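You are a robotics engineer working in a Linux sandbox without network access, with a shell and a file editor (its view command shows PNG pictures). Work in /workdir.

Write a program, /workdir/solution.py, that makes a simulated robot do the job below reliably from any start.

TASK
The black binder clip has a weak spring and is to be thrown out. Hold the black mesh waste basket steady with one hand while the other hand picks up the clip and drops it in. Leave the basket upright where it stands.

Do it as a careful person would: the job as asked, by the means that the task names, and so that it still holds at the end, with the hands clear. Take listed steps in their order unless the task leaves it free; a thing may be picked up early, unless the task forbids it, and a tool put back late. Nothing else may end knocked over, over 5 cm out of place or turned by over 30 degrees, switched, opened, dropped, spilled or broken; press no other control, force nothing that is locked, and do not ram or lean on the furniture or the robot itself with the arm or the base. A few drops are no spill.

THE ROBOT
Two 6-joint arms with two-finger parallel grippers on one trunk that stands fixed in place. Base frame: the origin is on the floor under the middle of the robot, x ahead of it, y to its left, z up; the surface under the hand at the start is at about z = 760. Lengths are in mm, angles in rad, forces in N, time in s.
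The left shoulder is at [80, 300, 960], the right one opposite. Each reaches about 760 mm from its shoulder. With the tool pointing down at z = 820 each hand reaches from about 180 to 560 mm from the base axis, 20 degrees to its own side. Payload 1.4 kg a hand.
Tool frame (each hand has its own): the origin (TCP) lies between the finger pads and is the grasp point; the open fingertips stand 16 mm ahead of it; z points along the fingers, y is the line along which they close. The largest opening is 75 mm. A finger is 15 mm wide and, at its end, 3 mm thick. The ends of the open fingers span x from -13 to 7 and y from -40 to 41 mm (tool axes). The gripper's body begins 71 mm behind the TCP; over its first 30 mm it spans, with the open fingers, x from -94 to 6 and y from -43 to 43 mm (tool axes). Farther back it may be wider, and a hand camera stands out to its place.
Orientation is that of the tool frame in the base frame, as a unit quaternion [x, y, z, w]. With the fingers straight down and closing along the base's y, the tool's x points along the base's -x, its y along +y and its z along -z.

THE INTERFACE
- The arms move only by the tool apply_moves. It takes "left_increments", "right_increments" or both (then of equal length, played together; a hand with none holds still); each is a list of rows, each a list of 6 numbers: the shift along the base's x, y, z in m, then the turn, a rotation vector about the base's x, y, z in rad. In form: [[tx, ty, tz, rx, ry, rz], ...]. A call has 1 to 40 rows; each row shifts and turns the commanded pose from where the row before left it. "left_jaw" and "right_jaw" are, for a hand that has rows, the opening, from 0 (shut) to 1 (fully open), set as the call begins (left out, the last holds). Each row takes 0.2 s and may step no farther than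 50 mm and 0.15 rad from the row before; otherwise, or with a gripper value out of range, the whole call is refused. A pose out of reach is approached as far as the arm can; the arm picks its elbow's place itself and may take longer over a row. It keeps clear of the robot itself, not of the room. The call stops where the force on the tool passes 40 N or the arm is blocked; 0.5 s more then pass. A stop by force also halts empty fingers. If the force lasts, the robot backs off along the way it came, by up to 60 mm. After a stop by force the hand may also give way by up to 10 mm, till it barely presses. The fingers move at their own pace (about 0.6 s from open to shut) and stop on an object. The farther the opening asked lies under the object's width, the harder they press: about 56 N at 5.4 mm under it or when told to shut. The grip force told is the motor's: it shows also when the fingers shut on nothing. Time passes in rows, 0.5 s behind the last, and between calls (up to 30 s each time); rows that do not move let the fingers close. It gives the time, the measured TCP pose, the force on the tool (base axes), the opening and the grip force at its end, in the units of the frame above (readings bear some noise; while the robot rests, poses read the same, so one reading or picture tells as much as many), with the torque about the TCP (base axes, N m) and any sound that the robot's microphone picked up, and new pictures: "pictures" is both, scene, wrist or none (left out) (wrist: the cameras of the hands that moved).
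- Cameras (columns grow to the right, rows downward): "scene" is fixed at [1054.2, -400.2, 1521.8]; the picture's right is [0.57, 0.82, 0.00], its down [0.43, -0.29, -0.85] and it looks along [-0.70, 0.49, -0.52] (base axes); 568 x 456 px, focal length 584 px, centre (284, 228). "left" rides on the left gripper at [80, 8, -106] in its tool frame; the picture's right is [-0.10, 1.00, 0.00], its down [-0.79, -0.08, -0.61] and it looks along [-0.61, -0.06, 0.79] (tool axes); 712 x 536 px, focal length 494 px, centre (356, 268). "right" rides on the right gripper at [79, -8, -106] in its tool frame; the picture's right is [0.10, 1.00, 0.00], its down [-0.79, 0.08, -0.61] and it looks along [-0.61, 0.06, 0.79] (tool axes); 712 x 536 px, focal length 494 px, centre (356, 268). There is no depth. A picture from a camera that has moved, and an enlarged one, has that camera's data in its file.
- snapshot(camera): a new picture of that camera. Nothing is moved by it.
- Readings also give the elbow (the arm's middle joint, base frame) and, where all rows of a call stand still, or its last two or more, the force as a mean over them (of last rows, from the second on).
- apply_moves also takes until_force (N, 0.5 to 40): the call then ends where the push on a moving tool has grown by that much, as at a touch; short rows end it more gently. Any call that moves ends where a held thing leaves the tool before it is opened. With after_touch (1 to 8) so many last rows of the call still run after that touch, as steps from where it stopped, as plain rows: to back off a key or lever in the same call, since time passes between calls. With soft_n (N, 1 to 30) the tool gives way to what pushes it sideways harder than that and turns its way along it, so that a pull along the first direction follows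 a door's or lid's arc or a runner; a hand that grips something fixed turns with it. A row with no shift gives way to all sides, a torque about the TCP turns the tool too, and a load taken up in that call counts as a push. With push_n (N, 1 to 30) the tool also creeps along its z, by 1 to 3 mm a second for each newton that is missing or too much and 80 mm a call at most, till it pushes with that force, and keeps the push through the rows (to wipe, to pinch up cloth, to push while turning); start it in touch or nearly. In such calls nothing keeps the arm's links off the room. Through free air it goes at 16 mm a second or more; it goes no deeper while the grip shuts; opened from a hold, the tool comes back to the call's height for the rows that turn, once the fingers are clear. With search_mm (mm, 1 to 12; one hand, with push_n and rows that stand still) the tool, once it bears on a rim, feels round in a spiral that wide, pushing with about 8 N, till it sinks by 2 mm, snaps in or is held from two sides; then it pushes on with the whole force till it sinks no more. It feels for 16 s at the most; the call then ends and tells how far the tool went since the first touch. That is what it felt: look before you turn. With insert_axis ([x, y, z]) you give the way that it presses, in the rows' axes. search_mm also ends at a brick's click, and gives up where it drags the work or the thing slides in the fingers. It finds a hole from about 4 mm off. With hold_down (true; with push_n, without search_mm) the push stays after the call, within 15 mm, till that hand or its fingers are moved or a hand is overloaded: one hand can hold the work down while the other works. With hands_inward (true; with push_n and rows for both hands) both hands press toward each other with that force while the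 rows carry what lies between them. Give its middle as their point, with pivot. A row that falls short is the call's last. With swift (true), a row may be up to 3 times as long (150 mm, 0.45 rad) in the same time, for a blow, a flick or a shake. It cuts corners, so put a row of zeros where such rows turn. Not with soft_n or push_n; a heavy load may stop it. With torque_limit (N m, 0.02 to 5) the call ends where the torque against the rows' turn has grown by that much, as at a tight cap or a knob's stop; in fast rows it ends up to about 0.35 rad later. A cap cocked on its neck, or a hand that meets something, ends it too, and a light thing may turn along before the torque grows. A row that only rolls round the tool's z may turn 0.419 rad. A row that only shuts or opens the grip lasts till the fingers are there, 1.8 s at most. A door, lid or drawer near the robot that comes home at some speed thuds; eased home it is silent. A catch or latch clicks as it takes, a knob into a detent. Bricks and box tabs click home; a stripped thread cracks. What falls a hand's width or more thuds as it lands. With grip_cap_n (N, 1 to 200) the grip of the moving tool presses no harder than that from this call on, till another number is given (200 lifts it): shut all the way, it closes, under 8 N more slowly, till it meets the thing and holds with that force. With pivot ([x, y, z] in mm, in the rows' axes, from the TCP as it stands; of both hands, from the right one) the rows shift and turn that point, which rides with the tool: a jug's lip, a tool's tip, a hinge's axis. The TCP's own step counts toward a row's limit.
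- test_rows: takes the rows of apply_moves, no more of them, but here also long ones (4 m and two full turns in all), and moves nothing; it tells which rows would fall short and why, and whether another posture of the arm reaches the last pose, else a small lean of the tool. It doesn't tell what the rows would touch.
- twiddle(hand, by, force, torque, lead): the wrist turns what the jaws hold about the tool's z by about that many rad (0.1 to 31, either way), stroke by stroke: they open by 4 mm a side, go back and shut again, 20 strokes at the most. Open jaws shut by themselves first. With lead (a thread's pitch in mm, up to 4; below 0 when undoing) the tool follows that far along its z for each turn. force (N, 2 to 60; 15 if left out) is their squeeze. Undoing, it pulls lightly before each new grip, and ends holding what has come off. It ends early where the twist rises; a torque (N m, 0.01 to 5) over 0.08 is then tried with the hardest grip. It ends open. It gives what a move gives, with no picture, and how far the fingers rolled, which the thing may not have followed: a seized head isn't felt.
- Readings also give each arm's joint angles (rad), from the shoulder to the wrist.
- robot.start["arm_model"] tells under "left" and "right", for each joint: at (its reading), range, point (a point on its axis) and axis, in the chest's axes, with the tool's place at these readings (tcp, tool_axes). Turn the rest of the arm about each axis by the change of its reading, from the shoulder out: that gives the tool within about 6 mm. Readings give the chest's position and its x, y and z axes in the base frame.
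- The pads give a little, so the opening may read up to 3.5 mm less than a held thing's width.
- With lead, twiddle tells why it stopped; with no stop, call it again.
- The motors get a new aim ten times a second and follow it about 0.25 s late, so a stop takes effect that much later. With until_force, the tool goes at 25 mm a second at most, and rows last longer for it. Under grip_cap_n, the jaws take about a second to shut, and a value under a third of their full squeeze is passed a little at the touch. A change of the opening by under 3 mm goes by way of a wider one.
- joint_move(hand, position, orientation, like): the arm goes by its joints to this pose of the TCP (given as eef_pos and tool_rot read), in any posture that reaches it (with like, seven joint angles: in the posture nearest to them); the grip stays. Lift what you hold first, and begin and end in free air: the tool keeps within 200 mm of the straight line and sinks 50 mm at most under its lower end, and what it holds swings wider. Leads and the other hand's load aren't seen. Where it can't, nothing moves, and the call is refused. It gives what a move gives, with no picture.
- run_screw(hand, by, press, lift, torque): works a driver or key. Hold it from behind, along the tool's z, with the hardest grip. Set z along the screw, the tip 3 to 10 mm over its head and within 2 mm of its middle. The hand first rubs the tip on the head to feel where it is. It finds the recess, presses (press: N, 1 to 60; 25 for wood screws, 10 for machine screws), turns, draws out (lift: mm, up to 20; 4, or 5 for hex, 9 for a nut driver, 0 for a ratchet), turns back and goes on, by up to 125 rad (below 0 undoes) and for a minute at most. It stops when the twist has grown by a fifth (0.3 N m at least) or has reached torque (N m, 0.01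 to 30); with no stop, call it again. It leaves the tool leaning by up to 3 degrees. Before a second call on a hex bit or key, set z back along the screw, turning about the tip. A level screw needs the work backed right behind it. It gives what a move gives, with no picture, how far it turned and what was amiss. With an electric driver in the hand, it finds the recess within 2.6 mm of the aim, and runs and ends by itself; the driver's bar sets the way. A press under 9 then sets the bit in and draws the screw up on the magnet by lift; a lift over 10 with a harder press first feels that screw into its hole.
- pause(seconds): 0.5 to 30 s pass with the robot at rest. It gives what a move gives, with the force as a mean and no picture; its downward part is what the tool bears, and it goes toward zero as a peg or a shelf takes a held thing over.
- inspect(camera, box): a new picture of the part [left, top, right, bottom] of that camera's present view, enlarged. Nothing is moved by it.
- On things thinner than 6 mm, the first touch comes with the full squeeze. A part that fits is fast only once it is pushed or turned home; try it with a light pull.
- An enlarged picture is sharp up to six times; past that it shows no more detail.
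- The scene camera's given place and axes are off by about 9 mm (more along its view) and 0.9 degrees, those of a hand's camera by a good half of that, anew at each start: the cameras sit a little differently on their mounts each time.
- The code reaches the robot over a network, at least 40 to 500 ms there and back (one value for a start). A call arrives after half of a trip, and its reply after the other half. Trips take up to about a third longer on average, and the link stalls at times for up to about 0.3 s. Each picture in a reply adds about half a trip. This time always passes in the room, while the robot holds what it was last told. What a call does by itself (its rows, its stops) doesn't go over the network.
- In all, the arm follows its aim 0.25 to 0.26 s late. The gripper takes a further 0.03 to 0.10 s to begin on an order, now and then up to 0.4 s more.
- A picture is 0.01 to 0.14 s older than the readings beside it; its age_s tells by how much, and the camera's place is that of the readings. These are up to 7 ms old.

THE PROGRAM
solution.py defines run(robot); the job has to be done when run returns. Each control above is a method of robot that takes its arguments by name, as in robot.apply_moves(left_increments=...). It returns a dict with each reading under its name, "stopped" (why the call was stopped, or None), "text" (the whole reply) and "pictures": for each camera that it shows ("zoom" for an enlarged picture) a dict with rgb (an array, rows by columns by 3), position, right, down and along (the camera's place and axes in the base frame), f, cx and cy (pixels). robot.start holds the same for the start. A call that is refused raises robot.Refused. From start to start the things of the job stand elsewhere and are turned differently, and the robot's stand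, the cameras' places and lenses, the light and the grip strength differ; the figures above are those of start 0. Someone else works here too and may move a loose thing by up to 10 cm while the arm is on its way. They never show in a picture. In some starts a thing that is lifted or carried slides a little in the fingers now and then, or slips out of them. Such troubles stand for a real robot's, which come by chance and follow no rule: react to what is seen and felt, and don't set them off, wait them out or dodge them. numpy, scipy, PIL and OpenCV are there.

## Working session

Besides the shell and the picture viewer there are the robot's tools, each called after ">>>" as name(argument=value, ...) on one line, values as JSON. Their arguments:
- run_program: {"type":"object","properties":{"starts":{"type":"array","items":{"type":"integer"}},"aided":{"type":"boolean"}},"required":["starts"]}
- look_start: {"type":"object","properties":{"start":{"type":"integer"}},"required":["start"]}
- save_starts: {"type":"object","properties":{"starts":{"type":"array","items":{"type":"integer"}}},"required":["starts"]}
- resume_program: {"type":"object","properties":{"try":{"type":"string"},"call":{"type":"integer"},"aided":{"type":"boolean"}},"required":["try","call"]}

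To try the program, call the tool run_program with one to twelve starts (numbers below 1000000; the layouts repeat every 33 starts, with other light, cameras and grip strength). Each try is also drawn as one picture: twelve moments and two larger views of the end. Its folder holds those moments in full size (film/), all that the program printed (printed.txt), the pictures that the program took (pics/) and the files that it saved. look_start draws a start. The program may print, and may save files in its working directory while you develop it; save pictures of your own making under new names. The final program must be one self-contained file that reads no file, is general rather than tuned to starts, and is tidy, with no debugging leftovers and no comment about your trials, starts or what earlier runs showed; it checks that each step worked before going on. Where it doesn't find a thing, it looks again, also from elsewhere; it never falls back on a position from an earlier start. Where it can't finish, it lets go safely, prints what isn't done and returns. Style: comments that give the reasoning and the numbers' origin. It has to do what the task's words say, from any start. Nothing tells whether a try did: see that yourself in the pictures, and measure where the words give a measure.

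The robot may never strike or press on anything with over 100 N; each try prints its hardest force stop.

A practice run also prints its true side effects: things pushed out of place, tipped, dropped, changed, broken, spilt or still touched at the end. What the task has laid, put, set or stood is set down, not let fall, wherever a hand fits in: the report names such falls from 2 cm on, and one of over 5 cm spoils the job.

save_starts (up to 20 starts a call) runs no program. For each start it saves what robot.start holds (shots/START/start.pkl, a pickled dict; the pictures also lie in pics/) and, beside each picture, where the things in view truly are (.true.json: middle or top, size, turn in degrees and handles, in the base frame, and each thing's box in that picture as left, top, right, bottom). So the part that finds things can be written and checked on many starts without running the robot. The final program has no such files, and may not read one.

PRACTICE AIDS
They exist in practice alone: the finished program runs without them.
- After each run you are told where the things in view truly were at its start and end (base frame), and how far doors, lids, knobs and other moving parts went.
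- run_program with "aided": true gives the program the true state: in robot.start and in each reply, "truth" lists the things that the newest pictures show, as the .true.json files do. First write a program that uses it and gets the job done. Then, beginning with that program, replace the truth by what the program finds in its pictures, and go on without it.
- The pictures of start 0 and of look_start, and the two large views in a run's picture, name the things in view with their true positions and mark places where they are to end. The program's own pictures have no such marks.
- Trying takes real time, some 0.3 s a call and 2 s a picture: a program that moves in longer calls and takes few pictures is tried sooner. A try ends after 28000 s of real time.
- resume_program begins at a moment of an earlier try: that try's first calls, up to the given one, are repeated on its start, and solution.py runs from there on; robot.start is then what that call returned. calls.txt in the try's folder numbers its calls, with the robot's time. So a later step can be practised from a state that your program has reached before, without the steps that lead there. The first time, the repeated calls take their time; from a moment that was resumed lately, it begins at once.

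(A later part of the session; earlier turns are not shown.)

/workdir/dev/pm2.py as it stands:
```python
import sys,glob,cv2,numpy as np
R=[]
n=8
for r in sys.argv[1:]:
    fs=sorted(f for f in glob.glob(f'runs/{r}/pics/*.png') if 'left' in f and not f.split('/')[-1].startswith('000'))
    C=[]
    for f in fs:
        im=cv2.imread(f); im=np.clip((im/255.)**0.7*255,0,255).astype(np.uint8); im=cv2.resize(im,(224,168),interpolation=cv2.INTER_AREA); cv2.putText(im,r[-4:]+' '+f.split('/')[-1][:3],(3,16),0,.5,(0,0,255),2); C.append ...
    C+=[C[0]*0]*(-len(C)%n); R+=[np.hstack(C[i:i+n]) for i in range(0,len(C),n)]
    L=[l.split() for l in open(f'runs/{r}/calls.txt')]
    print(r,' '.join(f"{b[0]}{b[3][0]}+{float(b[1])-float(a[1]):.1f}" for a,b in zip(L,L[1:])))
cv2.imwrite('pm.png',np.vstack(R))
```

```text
truly, at the end (base frame, mm): waste paper basket middle [582.0, -95.0, 908.0], turned -133.0 degrees; binder clip middle [610.0, -88.0, 775.0], turned -90.0 degrees; tempo dial middle [737.0, -439.0, 991.0], turned to 135.0 degrees (shut 0.0, open 270.0); drum click button middle [812.0, -322.0, 967.0], slid to -0.0 (shut 0.0, open 1.0); drum solo button middle [827.0, -335.0, 979.0], slid to -0.0 (shut 0.0, open 1.0); drum undo button middle [833.0, -299.0, 967.0], slid to -0.0 (shut 0.0, open 1.0); drum kit button middle [848.0, -312.0, 979.0], slid to -0.0 (shut 0.0, open 1.0); drum bass button middle [841.0, -348.0, 990.0], slid to -0.0 (shut 0.0, open 1.0); drum erase button middle [854.0, -276.0, 967.0], slid to -0.0 (shut 0.0, open 1.0); drum drums button middle [862.0, -325.0, 990.0], slid to -0.0 (shut 0.0, open 1.0); drum pad seven middle [808.0, -443.0, 1013.0], slid to -0.0 (shut 0.0, open 1.0); drum hold button middle [869.0, -289.0, 979.0], slid to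 -0.0 (shut 0.0, open 1.0); drum pad eight middle [780.0, -472.0, 1013.0], slid to -0.0 (shut 0.0, open 1.0); drum pad six middle [835.0, -413.0, 1013.0], slid to -0.0 (shut 0.0, open 1.0); drum stop button middle [875.0, -253.0, 967.0], slid to -0.0 (shut 0.0, open 1.0); drum pad five middle [862.0, -384.0, 1013.0], slid to -0.0 (shut 0.0, open 1.0)
truly, parts that move: track nine pan knob turns from 0 (shut) to 270 (open) degrees: 135 at the start, 135 to 135 on the way, 135 at the end; track six pan knob turns from 0 (shut) to 270 (open) degrees: 135 at the start, 135 to 135 on the way, 135 at the end; top c piano key turns from 0 (shut) to 3 (open) degrees: -0 at the start, -0 to -0 on the way, -0 at the end; track three pan knob turns from 0 (shut) to 270 (open) degrees: 135 at the start, 135 to 135 on the way, 135 at the end; track eight pan knob turns from 0 (shut) to 270 (open) degrees: 135 at the start, 135 to 135 on the way, 135 at the end; track five pan knob turns from 0 (shut) to 270 (open) degrees: 135 at the start, 135 to 135 on the way, 135 at the end; high b piano key turns from 0 (shut) to 3 (open) degrees: -0 at the start, -0 to -0 on the way, -0 at the end; high a sharp piano key turns from 0 (shut) to 3 (open) degrees: -0 at the start, -0 to -0 on the way, -0 at the end
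The clip is in the basket.

start 2053: the program ran to its end; ended at 76 s after 32 calls; force stops 0; side effects: none; picture: runs/027_start2053/film.png
truly, at the start (base frame, mm): waste paper basket middle [433.0, -245.0, 908.0], turned -135.0 degrees; binder clip middle [498.0, 8.0, 771.0], turned 160.0 degrees
truly, at the end (base frame, mm): waste paper basket middle [434.0, -245.0, 908.0], turned -136.0 degrees; binder clip middle [436.0, -235.0, 775.0], turned 44.0 degrees; tempo dial middle [702.0, -474.0, 991.0], turned to 135.0 degrees (shut 0.0, open 270.0); right studio speaker middle [566.0, -807.0, 1141.0], turned -172.0 degrees; isolation pad middle [559.0, -802.0, 1000.0], turned -172.0 degrees; drum pad eight middle [745.0, -507.0, 1013.0], slid to -0.0 (shut 0.0, open 1.0); mouse mat middle [480.0, -177.0, 761.0], turned -137.0 degrees; drum pad sixteen middle [768.0, -529.0, 1032.0], slid to -0.0 (shut 0.0, open 1.0); computer mouse middle [542.0, -107.0, 784.0], turned -122.0 degrees; right mouse button middle [564.0, -140.0, 788.0], slid to -0.0 (shut 0.0, open 1.0); drum pad seven middle [772.0, -478.0, 1013.0], slid to -0.0 (shut 0.0, open 1.0); left mouse button middle [579.0, -117.0, 788.0], slid to -0.0 (shut 0.0, open 1.0); drum pad fifteen middle [796.0, -500.0, 1032.0], slid to -0.0 (shut 0.0, open 1.0); drum pad six middle [799.0, -449.0, 1013.0], slid to -0.0 (shut 0.0, open 1.0); foam wedge middle [767.0, -448.0, 963.0], turned -133.0 degrees
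truly, parts that move: console power button slides from 0 (shut) to 1 (open) mm: -0 at the start, -0 to -0 on the way, -0 at the end; right mouse button slides from 0 (shut) to 1 (open) mm: -0 at the start, -0 to -0 on the way, -0 at the end; tempo dial turns from 0 (shut) to 270 (open) degrees: 135 at the start, 135 to 135 on the way, 135 at the end; drum pad eight slides from 0 (shut) to 1 (open) mm: -0 at the start, -0 to -0 on the way, -0 at the end; drum pad seven slides from 0 (shut) to 1 (open) mm: -0 at the start, -0 to -0 on the way, -0 at the end; drum click button slides from 0 (shut) to 1 (open) mm: -0 at the start, -0 to -0 on the way, -0 at the end; drum pad sixteen slides from 0 (shut) to 1 (open) mm: -0 at the start, -0 to -0 on the way, -0 at the end; drum solo button slides from 0 (shut) to 1 (open) mm: -0 at the start, -0 to -0 on the way, -0 at the end
The clip is in the basket.

start 2054: the program ran to its end; ended at 71 s after 33 calls; force stops 0; side effects: none; picture: runs/027_start2054/film.png
truly, at the start (base frame, mm): waste paper basket middle [628.0, -110.0, 908.0], turned -90.0 degrees; binder clip middle [488.0, 140.0, 771.0], turned -90.0 degrees; track nine pan knob middle [403.0, 343.0, 678.0], turned to 135.0 degrees (shut 0.0, open 270.0); track six pan knob middle [436.0, 342.0, 678.0], turned to 135.0 degrees (shut 0.0, open 270.0); track eight pan knob middle [404.0, 374.0, 678.0], turned to 135.0 degrees (shut 0.0, open 270.0); track five pan knob middle [437.0, 373.0, 678.0], turned to 135.0 degrees (shut 0.0, open 270.0); track three pan knob middle [469.0, 341.0, 678.0], turned to 135.0 degrees (shut 0.0, open 270.0); track two pan knob middle [470.0, 372.0, 678.0], turned to 135.0 degrees (shut 0.0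, open 270.0); track seven pan knob middle [404.0, 405.0, 678.0], turned to 135.0 degrees (shut 0.0, open 270.0); track four pan knob middle [437.0, 404.0, 678.0], turned to 135.0 degrees (shut 0.0, open 270.0); track one pan knob middle [470.0, 403.0, 678.0], turned to 135.0 degrees (shut 0.0, open 270.0); keyboard right key middle [605.0, 366.0, 778.0], slid to -0.0 (shut 0.0, open 3.0); keyboard down key middle [606.0, 385.0, 778.0], slid to -0.0 (shut 0.0, open 3.0); volume fader middle [408.0, 443.0, 676.0], slid to 9.0 (shut 0.0, open 40.0); keyboard left key middle [607.0, 404.0, 778.0], slid to -0.0 (shut 0.0, open 3.0); high a sharp piano key middle [331.0, 382.0, 652.0], turned to -0.0 degrees (shut 0.0, open 3.0)
truly, at the end (base frame, mm): waste paper basket middle [618.0, -109.0, 908.0], turned -85.0 degrees; binder clip middle [589.0, -61.0, 792.0], turned -119.0 degrees; right mouse button middle [645.0, 57.0, 788.0], slid to -0.0 (shut 0.0, open 1.0); computer mouse middle [605.0, 64.0, 784.0], turned -77.0 degrees; mouse mat middle [612.0, -29.0, 761.0], turned -92.0 degrees; left mouse button middle [639.0, 83.0, 788.0], slid to -0.0 (shut 0.0, open 1.0)
truly, parts that move: track nine pan knob turns from 0 (shut) to 270 (open) degrees: 135 at the start, 135 to 135 on the way, 135 at the end; track six pan knob turns from 0 (shut) to 270 (open) degrees: 135 at the start, 135 to 135 on the way, 135 at the end; track eight pan knob turns from 0 (shut) to 270 (open) degrees: 135 at the start, 135 to 135 on the way, 135 at the end; track five pan knob turns from 0 (shut) to 270 (open) degrees: 135 at the start, 135 to 135 on the way, 135 at the end; track three pan knob turns from 0 (shut) to 270 (open) degrees: 135 at the start, 135 to 135 on the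 way, 135 at the end; track two pan knob turns from 0 (shut) to 270 (open) degrees: 135 at the start, 135 to 135 on the way, 135 at the end; track seven pan knob turns from 0 (shut) to 270 (open) degrees: 135 at the start, 135 to 135 on the way, 135 at the end; track four pan knob turns from 0 (shut) to 270 (open) degrees: 135 at the start, 135 to 135 on the way, 135 at the end
The clip is in the basket.

start 2055: the program ran to its end; ended at 75 s after 33 calls; force stops 0; side effects: none; picture: runs/027_start2055/film.png
truly, at the start (base frame, mm): waste paper basket middle [416.0, -262.0, 908.0], turned -135.0 degrees; binder clip middle [451.0, -38.0, 771.0], turned -68.0 degrees; mouse mat middle [462.0, -194.0, 761.0], turned -137.0 degrees
truly, at the end (base frame, mm): waste paper basket middle [417.0, -260.0, 908.0], turned -137.0 degrees; binder clip middle [422.0, -243.0, 775.0], turned -137.0 degrees; right studio speaker middle [566.0, -807.0, 1141.0], turned -172.0 degrees; tempo dial middle [702.0, -474.0, 991.0], turned to 135.0 degrees (shut 0.0, open 270.0); isolation pad middle [559.0, -802.0, 1000.0], turned -172.0 degrees; mouse mat middle [462.0, -194.0, 761.0], turned -137.0 degrees; computer mouse middle [524.0, -123.0, 784.0], turned -122.0 degrees; right mouse button middle [547.0, -156.0, 788.0], slid to -0.0 (shut 0.0, open 1.0); mouse wheel middle [554.0, -145.0, 789.0], turned to 0.0 degrees (shut 0.0, open 360.0); left mouse button middle [561.0, -134.0, 788.0], slid to -0.0 (shut 0.0, open 1.0); drum pad eight middle [745.0, -507.0, 1013.0], slid to -0.0 (shut 0.0, open 1.0)
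truly, parts that move: console power button slides from 0 (shut) to 1 (open) mm: -0 at the start, -0 to -0 on the way, -0 at the end; right mouse button slides from 0 (shut) to 1 (open) mm: -0 at the start, -0 to -0 on the way, -0 at the end; mouse wheel turns from 0 (shut) to 360 (open) degrees: 0 at the start, 0 to 0 on the way, 0 at the end; tempo dial turns from 0 (shut) to 270 (open) degrees: 135 at the start, 135 to 135 on the way, 135 at the end; drum pad eight slides from 0 (shut) to 1 (open) mm: -0 at the start, -0 to -0 on the way, -0 at the end; drum pad seven slides from 0 (shut) to 1 (open) mm: -0 at the start, -0 to -0 on the way, -0 at the end; drum pad sixteen slides from 0 (shut) to 1 (open) mm: -0 at the start, -0 to -0 on the way, -0 at the end; drum click button slides from 0 (shut) to 1 (open) mm: -0 at the start, -0 to -0 on the way, -0 at the end
The clip is in the basket.

start 2056: the program ran to its end; ended at 83 s after 32 calls; force stops 0; side effects: none; picture: runs/027_start2056/film.png
truly, at the start (base frame, mm): waste paper basket middle [437.0, -171.0, 908.0], turned -135.0 degrees; binder clip middle [471.0, 54.0, 771.0], turned -31.0 degrees; console power button middle [658.0, -301.0, 790.0], slid to -0.0 (shut 0.0, open 1.0); tempo dial middle [702.0, -403.0, 991.0], turned to 135.0 degrees (shut 0.0, open 270.0); mouse mat middle [483.0, -103.0, 761.0], turned -137.0 degrees; top c piano key middle [533.0, 530.0, 645.0], turned to -0.0 degrees (shut 0.0, open 3.0); computer mouse middle [544.0, -32.0, 784.0], turned -122.0 degrees; high a sharp piano key middle [575.0, 531.0, 652.0], turned to -0.0 degrees (shut 0.0, open 3.0); high b piano key middle [542.0, 551.0, 645.0], turned to -0.0 degrees (shut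 0.0, open 3.0); isolation pad middle [559.0, -731.0, 1000.0], turned -172.0 degrees; drum pad eight middle [745.0, -437.0, 1013.0], slid to -0.0 (shut 0.0, open 1.0); high g sharp piano key middle [594.0, 549.0, 652.0], turned to -0.0 degrees (shut 0.0, open 3.0); high a piano key middle [560.0, 567.0, 645.0], turned to -0.0 degrees (shut 0.0, open 3.0); left mouse button middle [582.0, -42.0, 788.0], slid to -0.0 (shut 0.0, open 1.0); mouse wheel middle [574.0, -54.0, 789.0], turned to 0.0 degrees (shut 0.0, open 360.0); right mouse button middle [567.0, -65.0, 788.0], slid to -0.0 (shut 0.0, open 1.0)
truly, at the end (base frame, mm): waste paper basket middle [438.0, -169.0, 908.0], turned -133.0 degrees; binder clip middle [415.0, -120.0, 792.0], turned -140.0 degrees; tempo dial middle [702.0, -403.0, 991.0], turned to 135.0 degrees (shut 0.0, open 270.0); right studio speaker middle [566.0, -736.0, 1141.0], turned -172.0 degrees; mouse mat middle [483.0, -103.0, 761.0], turned -136.0 degrees; computer mouse middle [544.0, -32.0, 784.0], turned -122.0 degrees; right mouse button middle [567.0, -65.0, 788.0], slid to -0.0 (shut 0.0, open 1.0); mouse wheel middle [574.0, -54.0, 789.0], turned to 0.0 degrees (shut 0.0, open 360.0); isolation pad middle [559.0, -731.0, 1000.0], turned -172.0 degrees; left mouse button middle [582.0, -42.0, 788.0], slid to -0.0 (shut 0.0, open 1.0); drum pad eight middle [745.0, -437.0, 1013.0], slid to -0.0 (shut 0.0, open 1.0); drum pad sixteen middle [768.0, -458.0, 1032.0], slid to -0.0 (shut 0.0, open 1.0); drum pad seven middle [772.0, -407.0, 1013.0], slid to -0.0 (shut 0.0, open 1.0)
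truly, parts that move: console power button slides from 0 (shut) to 1 (open) mm: -0 at the start, -0 to -0 on the way, -0 at the end; tempo dial turns from 0 (shut) to 270 (open) degrees: 135 at the start, 135 to 135 on the way, 135 at the end; top c piano key turns from 0 (shut) to 3 (open) degrees: -0 at the start, -0 to -0 on the way, -0 at the end; high a sharp piano key turns from 0 (shut) to 3 (open) degrees: -0 at the start, -0 to -0 on the way, -0 at the end; high b piano key turns from 0 (shut) to 3 (open) degrees: -0 at the start, -0 to -0 on the way, -0 at the end; drum pad eight slides from 0 (shut) to 1 (open) mm: -0 at the start, -0 to -0 on the way, -0 at the end; high g sharp piano key turns from 0 (shut) to 3 (open) degrees: -0 at the start, -0 to -0 on the way, -0 at the end; high a piano key turns from 0 (shut) to 3 (open) degrees: -0 at the start, -0 to -0 on the way, -0 at the end
The clip is in the basket.

start 2072: the program ran to its end; ended at 82 s after 33 calls; force stops 0; side effects: none; picture: runs/027_start2072/film.png
truly, at the start (base frame, mm): waste paper basket middle [648.0, -31.0, 908.0], turned -135.0 degrees; binder clip middle [704.0, 220.0, 771.0], turned 26.0 degrees; console power button middle [694.0, -336.0, 790.0], slid to -0.0 (shut 0.0, open 1.0); track nine pan knob middle [633.0, 417.0, 678.0], turned to 135.0 degrees (shut 0.0, open 270.0); track six pan knob middle [656.0, 393.0, 678.0], turned to 135.0 degrees (shut 0.0, open 270.0); top c piano key middle [568.0, 494.0, 645.0], turned to -0.0 degrees (shut 0.0, open 3.0); track three pan knob middle [679.0, 369.0, 678.0], turned to 135.0 degrees (shut 0.0, open 270.0); track eight pan knob middle [656.0, 438.0, 678.0], turned to 135.0 degrees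 (shut 0.0, open 270.0); track five pan knob middle [679.0, 415.0, 678.0], turned to 135.0 degrees (shut 0.0, open 270.0); high b piano key middle [577.0, 515.0, 645.0], turned to -0.0 degrees (shut 0.0, open 3.0); high a sharp piano key middle [611.0, 496.0, 652.0], turned to -0.0 degrees (shut 0.0, open 3.0); track two pan knob middle [701.0, 391.0, 678.0], turned to 135.0 degrees (shut 0.0, open 270.0); track seven pan knob middle [678.0, 460.0, 678.0], turned to 135.0 degrees (shut 0.0, open 270.0); high a piano key middle [595.0, 532.0, 645.0], turned to -0.0 degrees (shut 0.0, open 3.0); track four pan knob middle [701.0, 436.0, 678.0], turned to 135.0 degrees (shut 0.0, open 270.0); high g sharp piano key middle [629.0, 514.0, 652.0], turned to -0.0 degrees (shut 0.0, open 3.0)
truly, at the end (base frame, mm): waste paper basket middle [645.0, -29.0, 908.0], turned -133.0 degrees; binder clip middle [610.0, 16.0, 775.0], turned 58.0 degrees; drum record button middle [897.0, -231.0, 967.0], slid to -0.0 (shut 0.0, open 1.0); drum swing button middle [911.0, -244.0, 979.0], slid to -0.0 (shut 0.0, open 1.0); drum play button middle [918.0, -208.0, 967.0], slid to -0.0 (shut 0.0, open 1.0); drum pad controller middle [866.0, -360.0, 992.0], turned -133.0 degrees; drum pad five middle [862.0, -384.0, 1013.0], slid to -0.0 (shut 0.0, open 1.0); drum pad six middle [835.0, -413.0, 1013.0], slid to -0.0 (shut 0.0, open 1.0); drum copy button middle [925.0, -257.0, 990.0], slid to -0.0 (shut 0.0, open 1.0); drum pad four middle [889.0, -354.0, 1013.0], slid to -0.0 (shut 0.0, open 1.0); drum loop button middle [932.0, -221.0, 979.0], slid to -0.0 (shut 0.0, open 1.0); drum pad three middle [916.0, -325.0, 1013.0], slid to -0.0 (shut 0.0, open 1.0); drum mute button middle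 [946.0, -234.0, 990.0], slid to -0.0 (shut 0.0, open 1.0); drum pad two middle [943.0, -296.0, 1013.0], slid to -0.0 (shut 0.0, open 1.0); drum pad thirteen middle [885.0, -406.0, 1032.0], slid to -0.0 (shut 0.0, open 1.0); foam wedge middle [802.0, -413.0, 963.0], turned -133.0 degrees
truly, parts that move: console power button slides from 0 (shut) to 1 (open) mm: -0 at the start, -0 to -0 on the way, -0 at the end; track nine pan knob turns from 0 (shut) to 270 (open) degrees: 135 at the start, 135 to 135 on the way, 135 at the end; track six pan knob turns from 0 (shut) to 270 (open) degrees: 135 at the start, 135 to 135 on the way, 135 at the end; top c piano key turns from 0 (shut) to 3 (open) degrees: -0 at the start, -0 to -0 on the way, -0 at the end; track three pan knob turns from 0 (shut) to 270 (open) degrees: 135 at the start, 135 to 135 on the way, 135 at the end; track eight pan knob turns from 0 (shut) to 270 (open) degrees: 135 at the start, 135 to 135 on the way, 135 at the end; track five pan knob turns from 0 (shut) to 270 (open) degrees: 135 at the start, 135 to 135 on the way, 135 at the end; high b piano key turns from 0 (shut) to 3 (open) degrees: -0 at the start, -0 to -0 on the way, -0 at the end
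The clip is in the basket.
```

```bash
cd /workdir && md5sum solution.py good_027.py && ls runs | tail -15 && python3 dev/pm2.py 027_start2048 027_start2051 027_start2052; for s in 2048 2051 2052; do echo == $s; cat runs/027_start$s/printed.txt; cat runs/027_start$s/calls.txt | cut -c1-170; done
```

```text
f3842a2e8749931e1a0dbab312fcd772  solution.py
f3842a2e8749931e1a0dbab312fcd772  good_027.py
025_start2039
026_start1049
026_start2039
027_start2046
027_start2047
027_start2048
027_start2049
027_start2050
027_start2051
027_start2052
027_start2053
027_start2054
027_start2055
027_start2056
027_start2072
027_start2048 2s+3.7 3i+3.9 4i+0.7 5i+0.7 6a+5.6 7a+0.9 8i+1.3 9i+0.6 10a+5.4 11s+0.2 12a+2.1 13a+3.2 14s+0.3 15a+2.2 16a+4.5 17s+0.3 18a+1.8 19a+8.0 20a+1.6 21a+4.6 22a+0.9 23a+3.5 24a+1.0 25a+2.9 26a+1.1 27i+1.0 28a+3.4 29a+1.0 30a+3.3 31a+1.0 32a+2.7 33a+1.2 34a+1.1 35a+1.1 36a+1.2 37a+1.0 38a+1.0 39a+1.9 40a+3.1 41a+1.4 42a+6.7 43a+1.3 44a+2.0 45a+2.7 46a+1.8 47a+2.6 48a+1.9 49s+0.2
027_start2051 2s+3.9 3i+4.1 4a+6.9 5s+0.3 6a+2.2 7a+3.3 8s+0.2 9a+2.3 10a+4.1 11s+0.3 12a+2.2 13a+8.1 14a+1.6 15a+5.3 16a+1.1 17a+3.8 18a+1.1 19a+3.2 20a+1.0 21i+1.8 22a+4.1 23a+1.0 24a+3.6 25a+1.0 26a+2.9 27a+1.3 28a+1.0 29a+2.1 30a+3.0 31a+1.5 32a+5.8 33a+1.5 34a+2.6 35a+2.4 36a+1.8 37a+2.6 38a+2.1 39s+0.3
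027_start2052 2s+3.5 3i+4.1 4a+6.4 5s+0.1 6a+2.0 7a+2.8 8s+0.2 9a+2.0 10a+4.0 11a+1.1 12s+0.1 13a+1.7 14a+2.8 15a+5.7 16a+1.4 17a+4.6 18a+0.9 19a+3.6 20a+0.8 21a+3.6 22a+0.8 23a+2.4 24a+1.1 25a+0.8 26a+0.8 27a+1.7 28a+3.0 29a+1.3 30a+5.5 31a+1.2 32a+1.7 33a+2.6 34a+1.7 35a+2.4 36a+1.6 37s+0.2
== 2048
The clip is in the basket.
1 0.2 s snapshot
2 3.9 s snapshot
3 7.8 s inspect
4 8.5 s inspect
5 9.2 s inspect
6 14.8 s apply_moves
7 15.7 s apply_moves
8 17.0 s inspect
9 17.6 s inspect
10 23.0 s apply_moves
11 23.2 s snapshot
12 25.3 s apply_moves
13 28.5 s apply_moves
14 28.8 s snapshot
15 31.0 s apply_moves
16 35.5 s apply_moves
17 35.8 s snapshot
18 37.6 s apply_moves
19 45.6 s apply_moves
20 47.2 s apply_moves
21 51.8 s apply_moves
22 52.7 s apply_moves
23 56.2 s apply_moves
24 57.2 s apply_moves
25 60.1 s apply_moves
26 61.2 s apply_moves
27 62.2 s inspect
28 65.6 s apply_moves
29 66.6 s apply_moves
30 69.9 s apply_moves
31 70.9 s apply_moves
32 73.6 s apply_moves
33 74.8 s apply_moves
34 75.9 s apply_moves
35 77.0 s apply_moves
36 78.2 s apply_moves
37 79.2 s apply_moves
38 80.2 s apply_moves
39 82.1 s apply_moves
40 85.2 s apply_moves
41 86.6 s apply_moves
42 93.3 s apply_moves
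43 94.6 s apply_moves
44 96.6 s apply_moves
45 99.3 s apply_moves
46 101.1 s apply_moves
47 103.7 s apply_moves
48 105.6 s apply_moves
49 105.8 s snapshot
== 2051
The clip is in the basket.
1 0.2 s snapshot
2 4.1 s snapshot
3 8.2 s inspect
4 15.1 s apply_moves
5 15.4 s snapshot
6 17.6 s apply_moves
7 20.9 s apply_moves
8 21.1 s snapshot
9 23.4 s apply_moves
10 27.5 s apply_moves
11 27.8 s snapshot
12 30.0 s apply_moves
13 38.1 s apply_moves
14 39.7 s apply_moves
15 45.0 s apply_moves
16 46.1 s apply_moves
17 49.9 s apply_moves
18 51.0 s apply_moves
19 54.2 s apply_moves
20 55.2 s apply_moves
21 57.0 s inspect
22 61.1 s apply_moves
23 62.1 s apply_moves
24 65.7 s apply_moves
25 66.7 s apply_moves
26 69.6 s apply_moves
27 70.9 s apply_moves
28 71.9 s apply_moves
29 74.0 s apply_moves
30 77.0 s apply_moves
31 78.5 s apply_moves
32 84.3 s apply_moves
33 85.8 s apply_moves
34 88.4 s apply_moves
35 90.8 s apply_moves
36 92.6 s apply_moves
37 95.2 s apply_moves
38 97.3 s apply_moves
39 97.6 s snapshot
== 2052
The clip is in the basket.
1 0.2 s snapshot
2 3.7 s snapshot
3 7.8 s inspect
4 14.2 s apply_moves
5 14.3 s snapshot
6 16.3 s apply_moves
7 19.1 s apply_moves
8 19.3 s snapshot
9 21.3 s apply_moves
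10 25.3 s apply_moves
11 26.4 s apply_moves
12 26.5 s snapshot
13 28.2 s apply_moves
14 31.0 s apply_moves
15 36.7 s apply_moves
16 38.1 s apply_moves
17 42.7 s apply_moves
18 43.6 s apply_moves
19 47.2 s apply_moves
20 48.0 s apply_moves
21 51.6 s apply_moves
22 52.4 s apply_moves
23 54.8 s apply_moves
24 55.9 s apply_moves
25 56.7 s apply_moves
26 57.5 s apply_moves
27 59.2 s apply_moves
28 62.2 s apply_moves
29 63.5 s apply_moves
30 69.0 s apply_moves
31 70.2 s apply_moves
32 71.9 s apply_moves
33 74.5 s apply_moves
34 76.2 s apply_moves
35 78.6 s apply_moves
36 80.2 s apply_moves
37 80.4 s snapshot
```

View /workdir/pm.png

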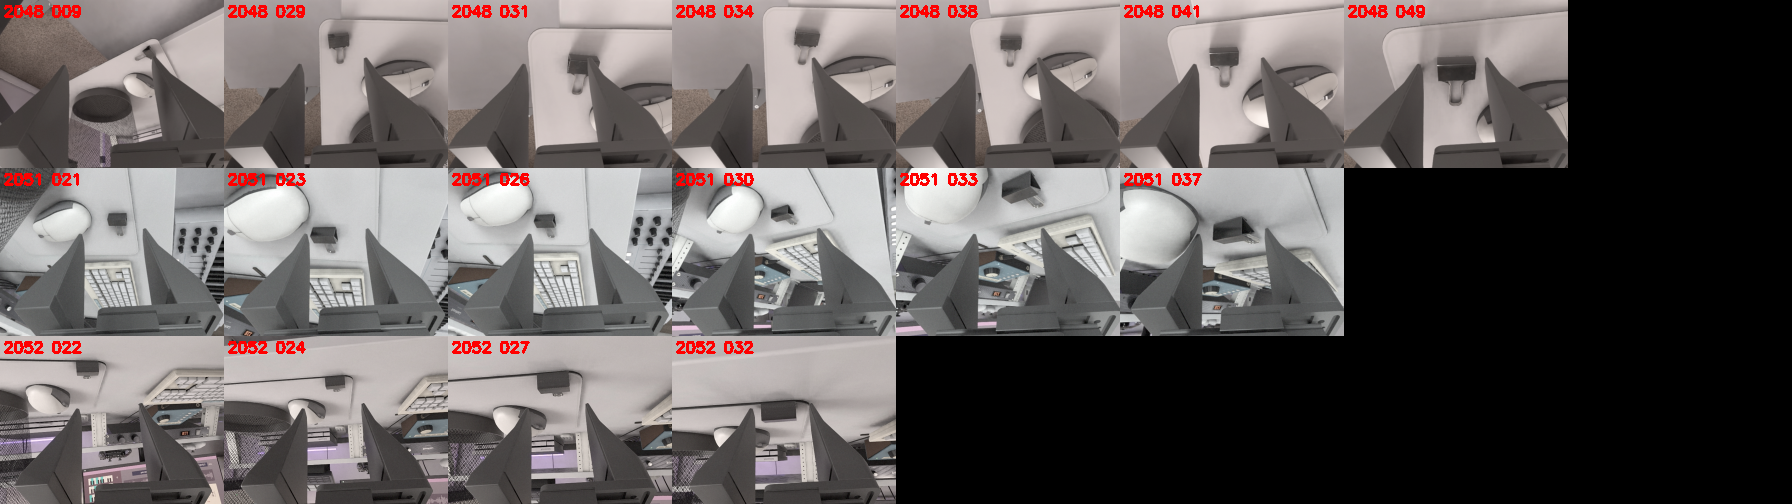

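View /workdir/runs/027_start2048/film.png

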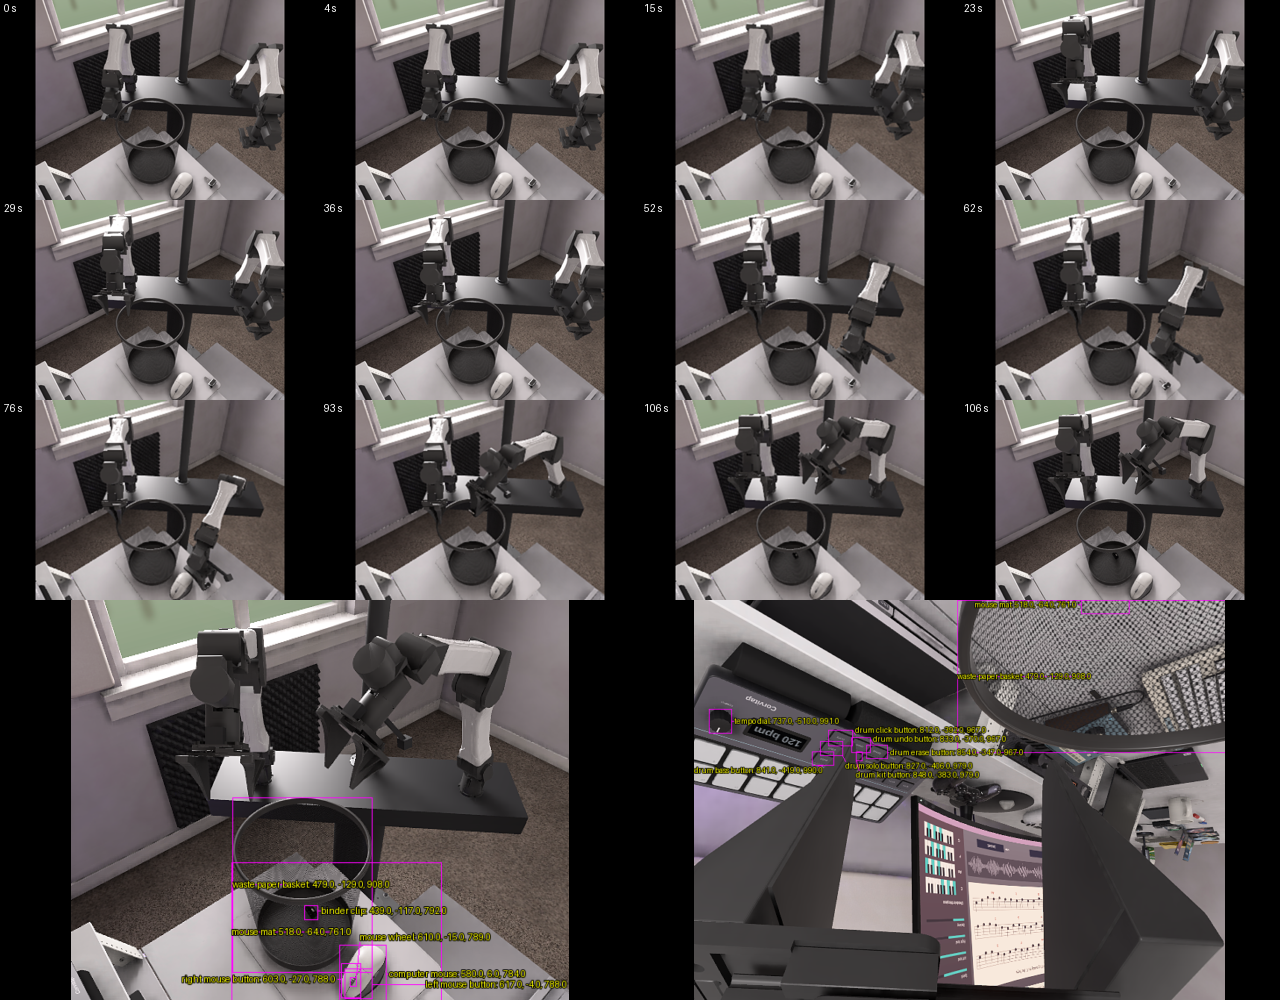

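```bash
cd /workdir && ls runs/027_start2048 runs/027_start2048/pics; cat dev/pm2.py; cat dev/g_job.py
```

```text
runs/027_start2048:
calls.txt
film
film.png
pics
printed.txt
solution.py

runs/027_start2048/pics:
000_left.json
000_left.png
000_right.json
000_right.png
000_scene.json
000_scene.png
001_scene.json
001_scene.png
002_scene.json
002_scene.png
003_zoom.json
003_zoom.png
004_zoom.json
004_zoom.png
005_zoom.json
005_zoom.png
009_left.json
009_left.png
010_zoom.json
010_zoom.png
011_zoom.json
011_zoom.png
014_scene.json
014_scene.png
015_right.json
015_right.png
018_scene.json
018_scene.png
019_right.json
019_right.png
022_scene.json
022_scene.png
023_right.json
023_right.png
029_left.json
029_left.png
031_left.json
031_left.png
034_left.json
034_left.png
035_zoom.json
035_zoom.png
038_left.json
038_left.png
041_left.json
041_left.png
049_left.json
049_left.png
064_scene.json
064_scene.png
import sys,glob,cv2,numpy as np
R=[]
n=8
for r in sys.argv[1:]:
    fs=sorted(f for f in glob.glob(f'runs/{r}/pics/*.png') if 'left' in f and not f.split('/')[-1].startswith('000'))
    C=[]
    for f in fs:
        im=cv2.imread(f); im=np.clip((im/255.)**0.7*255,0,255).astype(np.uint8); im=cv2.resize(im,(224,168),interpolation=cv2.INTER_AREA); cv2.putText(im,r[-4:]+' '+f.split('/')[-1][:3],(3,16),0,.5,(0,0,255),2); C.append(im)
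    C+=[C[0]*0]*(-len(C)%n); R+=[np.hstack(C[i:i+n]) for i in range(0,len(C),n)]
    L=[l.split() for l in open(f'runs/{r}/calls.txt')]
    print(r,' '.join(f"{b[0]}{b[3][0]}+{float(b[1])-float(a[1]):.1f}" for a,b in zip(L,L[1:])))
cv2.imwrite('pm.png',np.vstack(R))
# ------------------------------------------------------------------- the job

# A fit's quality is the share of the model's outline that shows. Clutter can match
# about a quarter of a rim and half of a clip, so a find has to do better than that.
RIM_FOUND = 0.27
CLIP_FOUND = 0.55
# Where the clip is expected, less will do; least at desk level, where a finger hides part of it.
CLIP_FOLLOWED = 0.45
CLIP_GLIMPSED = 0.33

# Shut on nothing, the fingers read 0; the thinnest thing to be gripped is the 6.5 mm band.
EMPTY_GAP = 3.0

# A turn of the hand that can be made up on the straight way in, with the clip still in view.
SMALL_TURN = 0.3


def best_fit(clips):
    return max(clips, key=lambda clip: clip.quality, default=None)


class Job:
    """The steps of the job, and what is known of the two things."""

    def __init__(self, robot):
        self.robot = robot
        self.hands = [Hand(robot, "left"), Hand(robot, "right")]
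        self.picker, self.holder = self.hands
        self.rim = None              # the middle of the basket's mouth, as the hands find it
        self.scene_rim = None        # the same, as the scene camera sees it
        self.clip = None
        self.picked_at = None        # the pose in which the clip was last pinched
        self.failed_grasps = []      # the tool's axes in grasps that were blocked or missed
        self.has_clip = False

    def others(self, hand):
        return next(other for other in self.hands if other is not hand).balls()

    def room(self, hand):
        """The measure of free space for a hand's paths; the floor clears low things on the desk."""
        return partial(clearance, rim=self.rim, other_arm=self.others(hand), floor=DESK_Z + 15)

    def scene(self):
        reply = self.robot.snapshot(camera="scene")
        dbg_seen(reply) #DBG
        return View(reply["pictures"]["scene"])

    # Finding things

    def find_things(self):
        self.find_basket()
        self.clip = self.find_clip(self.hands, self.round_basket())
        if not self.clip:
            raise Trouble("the clip is not to be seen")
        if self.clip.spot[1] < self.rim[1]:           # each hand works on its own side
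            self.picker, self.holder = self.holder, self.picker

    def find_basket(self):
        """Search all that the arms can reach. Where that fails, an arm may be in the way."""
        for hand in None, *self.hands:
            if hand:
                hand.go_straight(hand.tcp + [-70, 0.3 * hand.tcp[1], 40])
            self.scene_rim, quality = search_rim(self.scene(), [500, 0], 400)
            log('basket', self.scene_rim, f'{quality:.2f}') #DBG
            if quality > RIM_FOUND:
                self.rim = np.append(self.scene_rim[:2], RIM_Z)
                return
        raise Trouble("the basket is not to be seen")

    def basket_shift(self):
        """How far the basket has slid, by the scene camera, whose errors stay the same.

        The basket stays on the desk, so a change in height is the fit's own doubt
        along the line of sight and is taken out. None if the rim is not seen.
        """
        view = self.scene()
        rim, quality = search_rim(view, self.scene_rim, 130)
        shift, sight = rim - self.scene_rim, rim - view.position
        log('basket again', shift - sight * shift[2] / sight[2], f'{quality:.2f}') #DBG
        return shift - sight * shift[2] / sight[2] if quality > RIM_FOUND else None

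    def fit_any_way(self, view, spot):
        """The best fit near `spot` at any yaw. Once lifted, the clip may have fallen any way up."""
        rests = range(len(RESTS)) if self.picked_at else [0]
        return best_fit(fit_clip(view, spot, 6, ANY_YAW, rest) for rest in rests)

    def spot_clip(self, hand, centre, radius):
        """Search with a hand's camera (None: the scene camera), enlarging the likeliest spots."""
        camera, view = (hand.name, hand.look()) if hand else ("scene", self.scene())
        guesses = [self.fit_any_way(view, spot) for spot in dark_spots(view, centre, radius, 14)]
        finds = []
        for guess in sorted(guesses, key=lambda clip: -clip.quality)[:3]:
            if guess.quality < CLIP_GLIMPSED:
                break
            reply = self.robot.inspect(camera=camera, box=view.box(guess.spot, 65))
            picture = reply["pictures"]["zoom"]
            zoom = hand.corrected(picture) if hand else View(picture)
            finds.append(mark_down_open_sides(zoom, self.fit_any_way(zoom, guess.spot)))
            log('spot', hand and hand.name, f'{guess.quality:.2f}', dbg_clip(zoom, finds[-1])) #DBG
            if finds[-1].quality > CLIP_FOUND + 0.07:         # too clear to be bettered
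                break
        return best_fit(find for find in finds if find.quality > CLIP_FOUND)

    def survey(self, hand, place):
        """Search the desk round `place` from over it."""
        pose = choose_survey(hand.arm, place, self.rim, self.others(hand))
        if not pose:
            return None
        hand.go_round(*pose, self.room(hand), gap=MAX_GAP)
        return self.spot_clip(hand, place, 200)

    def find_clip(self, hands, places):
        """Look with the scene camera, then with `hands` from over each of `places`."""
        clip = self.spot_clip(None, self.rim, 450)
        for place, hand in product(places, hands):
            if clip:
                break
            if len(hands) == 1 or (place[1] >= self.rim[1]) == (hand.name == "left"):
                clip = self.survey(hand, place) or self.spot_clip(None, self.rim, 450)
        return clip

    def round_basket(self):
        """Places on the desk round the basket, leaving out the far side."""
        azimuths = np.radians([90, 135, 45, -90, -135, -45])
        return list(self.rim - UP * BASKET_HEIGHT + 2 * RIM_RADIUS * level(azimuths))

    def find_clip_again(self, last):
        """Search for a clip that has been moved or has slipped, beginning under `last`."""
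        last = np.append(last[:2], DESK_Z)
        return (self.spot_clip(self.picker, last, 150)
                or self.find_clip([self.picker], [last, *self.round_basket()]))

    def follow_clip(self, doubt, least_quality=CLIP_FOLLOWED, any_way=False):
        """Renew the clip's place from the picking hand's camera; False if it is not there."""
        view = self.picker.look()
        dbg_seen(self.picker.reply) #DBG
        clip = fit_clip(view, self.clip.spot, doubt, [self.clip.yaw], self.clip.rest)
        if any_way:
            clip = best_fit([clip, self.fit_any_way(view, clip.spot)])
        log('follow', clip.spot - self.clip.spot, dbg_clip(view, clip)) #DBG
        if clip.quality > least_quality:
            self.clip = clip
        return clip.quality > least_quality

    # Holding the basket

    def follow_rim(self, sightings):
        """Renew the rim's place from the holding hand's camera; False if the basket was moved."""
        shift = self.basket_shift()
        if shift is not None and np.linalg.norm(shift) > 12:          # some five pixels
            self.rim, self.scene_rim = self.rim + shift, self.scene_rim + shift
            return False
        sightings.append((self.holder.look(), self.holder.tcp))
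        rim, quality = fit_rim(sightings[-2:], self.rim)
        log('rim', rim, rim - self.rim, f'{quality:.2f}', np.degrees(INFO['lean'])); dbg_rim(sightings[-1], rim) #DBG
        if quality > RIM_FOUND:
            self.rim = rim
        return True

    def try_hold(self):
        """Come down over the rim in three stages, looking at each, and pinch it."""
        hand, sightings = self.holder, []
        azimuth, axes = choose_hold(hand.arm, self.rim, self.clip.spot, self.others(hand))
        outward = level(azimuth)
        grip = outward * HOLD_RADIUS - UP * HOLD_DEPTH                # from the mouth's middle
        stages = [partial(hand.go_round, room=self.room(hand), gap=MAX_GAP),
                  hand.go_straight, hand.sink]
        for move, height in zip(stages, [HOLD_HOVER, HOLD_HOVER / 2, 0]):
            if move(self.rim + grip + UP * height, axes) or not self.follow_rim(sightings):
                return False
        excess = (self.rim + grip - hand.tcp)[2]
        if excess > 7:               # so deep, the fingers' wide roots would meet the curved band
            hand.rise(excess)
        # Centred on the wall, the fingers do not drag the basket as they shut.
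        miss = self.rim + grip - hand.tcp
        miss = outward * (miss @ outward) + UP * min(miss[2], 0)
        log('hold miss', miss) #DBG
        if np.linalg.norm(miss) > 4:
            hand.sink(hand.tcp + miss, axes)
        hand.set_gap(0, grip_cap_n=15)                # a light pinch is enough to steady it
        if self.basket_is_held():
            hand.go_straight(hand.tcp - UP * 9)       # 2 to 3 N from the soft arm keep it down
        return self.basket_is_held()

    def basket_is_held(self):
        """The band is 6.5 mm thick; fingers that meet it askew stay wider."""
        return EMPTY_GAP < self.holder.gap < 22

    def hold_basket(self):
        for _ in range(5):
            if self.try_hold():
                return
            self.release_basket()
        raise Trouble("the rim could not be gripped")

    def keep_hold(self):
        """Every reply tells of both hands: take the rim again if it has been lost."""
        self.holder.read(self.picker.reply)
        if not self.basket_is_held():
            self.release_basket()
            self.hold_basket()

    def release_basket(self):
        """Open, and if the hand is at the rim, lift it straight off."""
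        hand = self.holder
        hand.set_gap(MAX_GAP)
        depth = self.rim[2] + HOLD_HOVER - HOLD_DEPTH - hand.tcp[2]
        if 10 < depth < HOLD_HOVER + 50:
            hand.rise(depth)

    # Picking up the clip

    def plan_grasp(self, loyalty):
        """Choose a grasp; one that needs more than a small turn costs `loyalty` more.

        Each pose places the clip some 10 mm differently, so two nearly equal
        ways could otherwise take turns for ever.
        """
        hand = self.picker

        def bias(axes):
            turn = turn_between(axes, hand.axes)
            failures = sum(turn_between(axes, way) < SMALL_TURN for way in self.failed_grasps)
            return 0.3 * turn + loyalty * (turn > SMALL_TURN) + 6 * failures

        return choose_grasp(hand.arm, self.clip, self.rim, self.others(hand), bias)

    def face_clip(self):
        """Bring the hand's camera before the clip. Returns the grasp; None if the clip is gone."""
        hand = self.picker
        grasp = self.plan_grasp(0)
        # The doubt is the scene camera's at first, then that of the hand's own.
        for doubt, loyalty in (15, 5), (8, 15), (8, 45):
            expected = self.clip.spot
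            tcp = look_point(grasp_point(expected, grasp), grasp.axes)
            if hand.go_round(tcp, grasp.axes, self.room(hand), gap=grasp.gap):
                self.failed_grasps.append(grasp.axes)
                return None
            if not self.follow_clip(doubt, any_way=True):
                return None
            grasp = self.plan_grasp(loyalty)
            near = np.linalg.norm(self.clip.spot - expected) < 35
            if near and turn_between(grasp.axes, hand.axes) <= SMALL_TURN:
                return grasp
        return None

    def try_pick(self):
        """Pinch the clip, once the camera shows it between the fingers."""
        hand = self.picker
        grasp = self.face_clip()
        if not grasp:
            return False
        for _ in range(3):
            hover = grasp_point(self.clip.spot, grasp) + UP * CLIP_HOVER
            if hand.go_straight(hover, grasp.axes, gap=grasp.gap):
                break
            if not self.follow_clip(6):
                return False
            hand.sink(grasp_point(self.clip.spot, grasp), grasp.axes)
            if not self.follow_clip(4, CLIP_GLIMPSED):
                return False
            miss = hand.tcp - grasp_point(self.clip.spot, grasp._replace(axes=hand.axes))
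            across = unit(hand.axes[:, 1] * [1, 1, 0])
            log(f'grasp miss across {miss @ across:.1f} along {miss @ np.cross(UP, across):.1f} height {miss[2]:.1f}') #DBG
            # The limits are the opening's spare, half a finger's width and half the body's height.
            if abs(miss @ across) < 12 and abs(miss @ np.cross(UP, across)) < 7 and miss[2] < 9:
                self.keep_hold()
                self.picked_at = hand.tcp, hand.axes
                if self.pinch():
                    return True
                break
            hand.rise(CLIP_HOVER)
        self.failed_grasps.append(grasp.axes)
        return False

    def pinch(self):
        """Shut the picking hand with its full force; True if something is in it."""
        self.picker.set_gap(0, grip_cap_n=200)
        self.has_clip = self.picker.gap > EMPTY_GAP
        return self.has_clip

    def back_off(self):
        """Take a low hand back the way it came: straight up, then back along its fingers."""
        hand = self.picker
        if hand.tcp[2] < DESK_Z + 90:
            # The TCP hovers 15 mm over the fingertips, and friction leaves it 12 mm short.
            hover = np.append(hand.tcp[:2], max(hand.tcp[2], DESK_Z + CLIP_HOVER + 27))
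            way = np.array([hand.tcp, hover, hover - 15 * UP - 85 * hand.axes[:, 2]])
            hand.trace(way, np.array(3 * [hand.axes]), pace=14)

    def let_go(self):
        """Open just enough to free whatever is between the fingers, and back off."""
        if self.has_clip or self.picker.gap < 40:
            self.picker.set_gap(np.clip(self.picker.gap + 12, 45, MAX_GAP))
        self.has_clip = False
        self.back_off()

    # Dropping it in

    def off_mouth(self):
        """How far the picking hand is outside the rim, seen from above."""
        return np.linalg.norm((self.picker.tcp - self.rim)[:2]) - RIM_RADIUS

    def carry(self):
        """Bring the clip over the basket's mouth; False if it slips out on the way."""
        hand = self.picker
        self.back_off()
        for _ in range(3):
            if not self.pinch():
                return False
            tcp, axes = choose_drop(hand.arm, self.rim, self.others(hand))
            stopped = hand.go_round(tcp, axes, near_line(self.room(hand), hand.tcp, tcp))
            self.keep_hold()
            if not stopped and self.off_mouth() < -40:        # the handles reach out 40 mm
                return self.pinch()
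        if self.pinch():
            raise Trouble("the way to the basket is blocked")
        return False

    def let_fall(self):
        """Open over the mouth; True once the clip is heard to land. A roll frees it if it hangs."""
        hand, self.has_clip = self.picker, False
        roll = np.append([0, 0, 0], 0.12 * hand.axes[:, 2])
        for rows in np.zeros((4, 6)), [roll, -roll, -roll, roll, 0 * roll]:
            hand.play(rows, MAX_GAP)
            if "thud" in hand.reply["text"]:
                return True
        return False

    def throw_out_clip(self):
        """Pick, carry and drop. A clip that is moved or slips is sought and picked up again."""
        for attempt in range(12):
            if attempt and attempt % 2 == 0:          # after two misses, see it from elsewhere
                self.clip = self.survey(self.picker, self.clip.spot) or self.clip
            last, left_at_mouth = self.clip.spot, False
            if self.try_pick():
                if self.carry() and self.let_fall():
                    return
                last, left_at_mouth = self.picker.tcp, self.off_mouth() < 0
            self.let_go()
            self.clip = self.find_clip_again(last)
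            if not self.clip and left_at_mouth:       # it fell over the mouth and is not outside
                return
            if not self.clip:
                raise Trouble("the clip is not to be seen")
        raise Trouble("the clip could not be brought into the basket")

    # Finishing

    def put_back(self):
        """Lower the clip to where it was picked up."""
        hand, (tcp, axes) = self.picker, self.picked_at
        hand.go_round(look_point(tcp, axes), axes, self.room(hand))
        hand.go_straight(tcp + UP * CLIP_HOVER, axes)
        hand.sink(tcp, axes)

    def retreat(self, hand):
        hand.go_straight(choose_retreat(hand.arm, hand.tcp, hand.axes, self.rim, self.others(hand)))

    def basket_stands(self):
        """Whether the basket shows upright in its place. The hands may hide it from afar."""
        shift = self.basket_shift()
        if shift is not None:
            return np.linalg.norm(shift) < 50
        return any(fit_rim([(hand.look(), hand.tcp)], self.rim)[1] > RIM_FOUND
                   for hand in (self.holder, self.picker))

    def withdraw(self):
        """Leave both hands empty and in free air; the basket is let go last, and checked."""
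        if self.has_clip:
            self.put_back()
        self.let_go()
        self.retreat(self.picker)
        self.release_basket()
        self.retreat(self.holder)
        if not self.basket_stands():
            raise Trouble("the basket is not seen upright in its place")


def run(robot):
    job = Job(robot)
    try:
        job.find_things()
        job.hold_basket()
        job.throw_out_clip()
        print("The clip is in the basket.")
    except (Trouble, robot.Refused) as trouble:
        print("Not done: the clip is not in the basket, because", trouble)
    try:
        if job.rim is not None:
            job.withdraw()
    except (Trouble, robot.Refused) as trouble:
        print("Not finished cleanly:", trouble)
    dbg_end() #DBG
```

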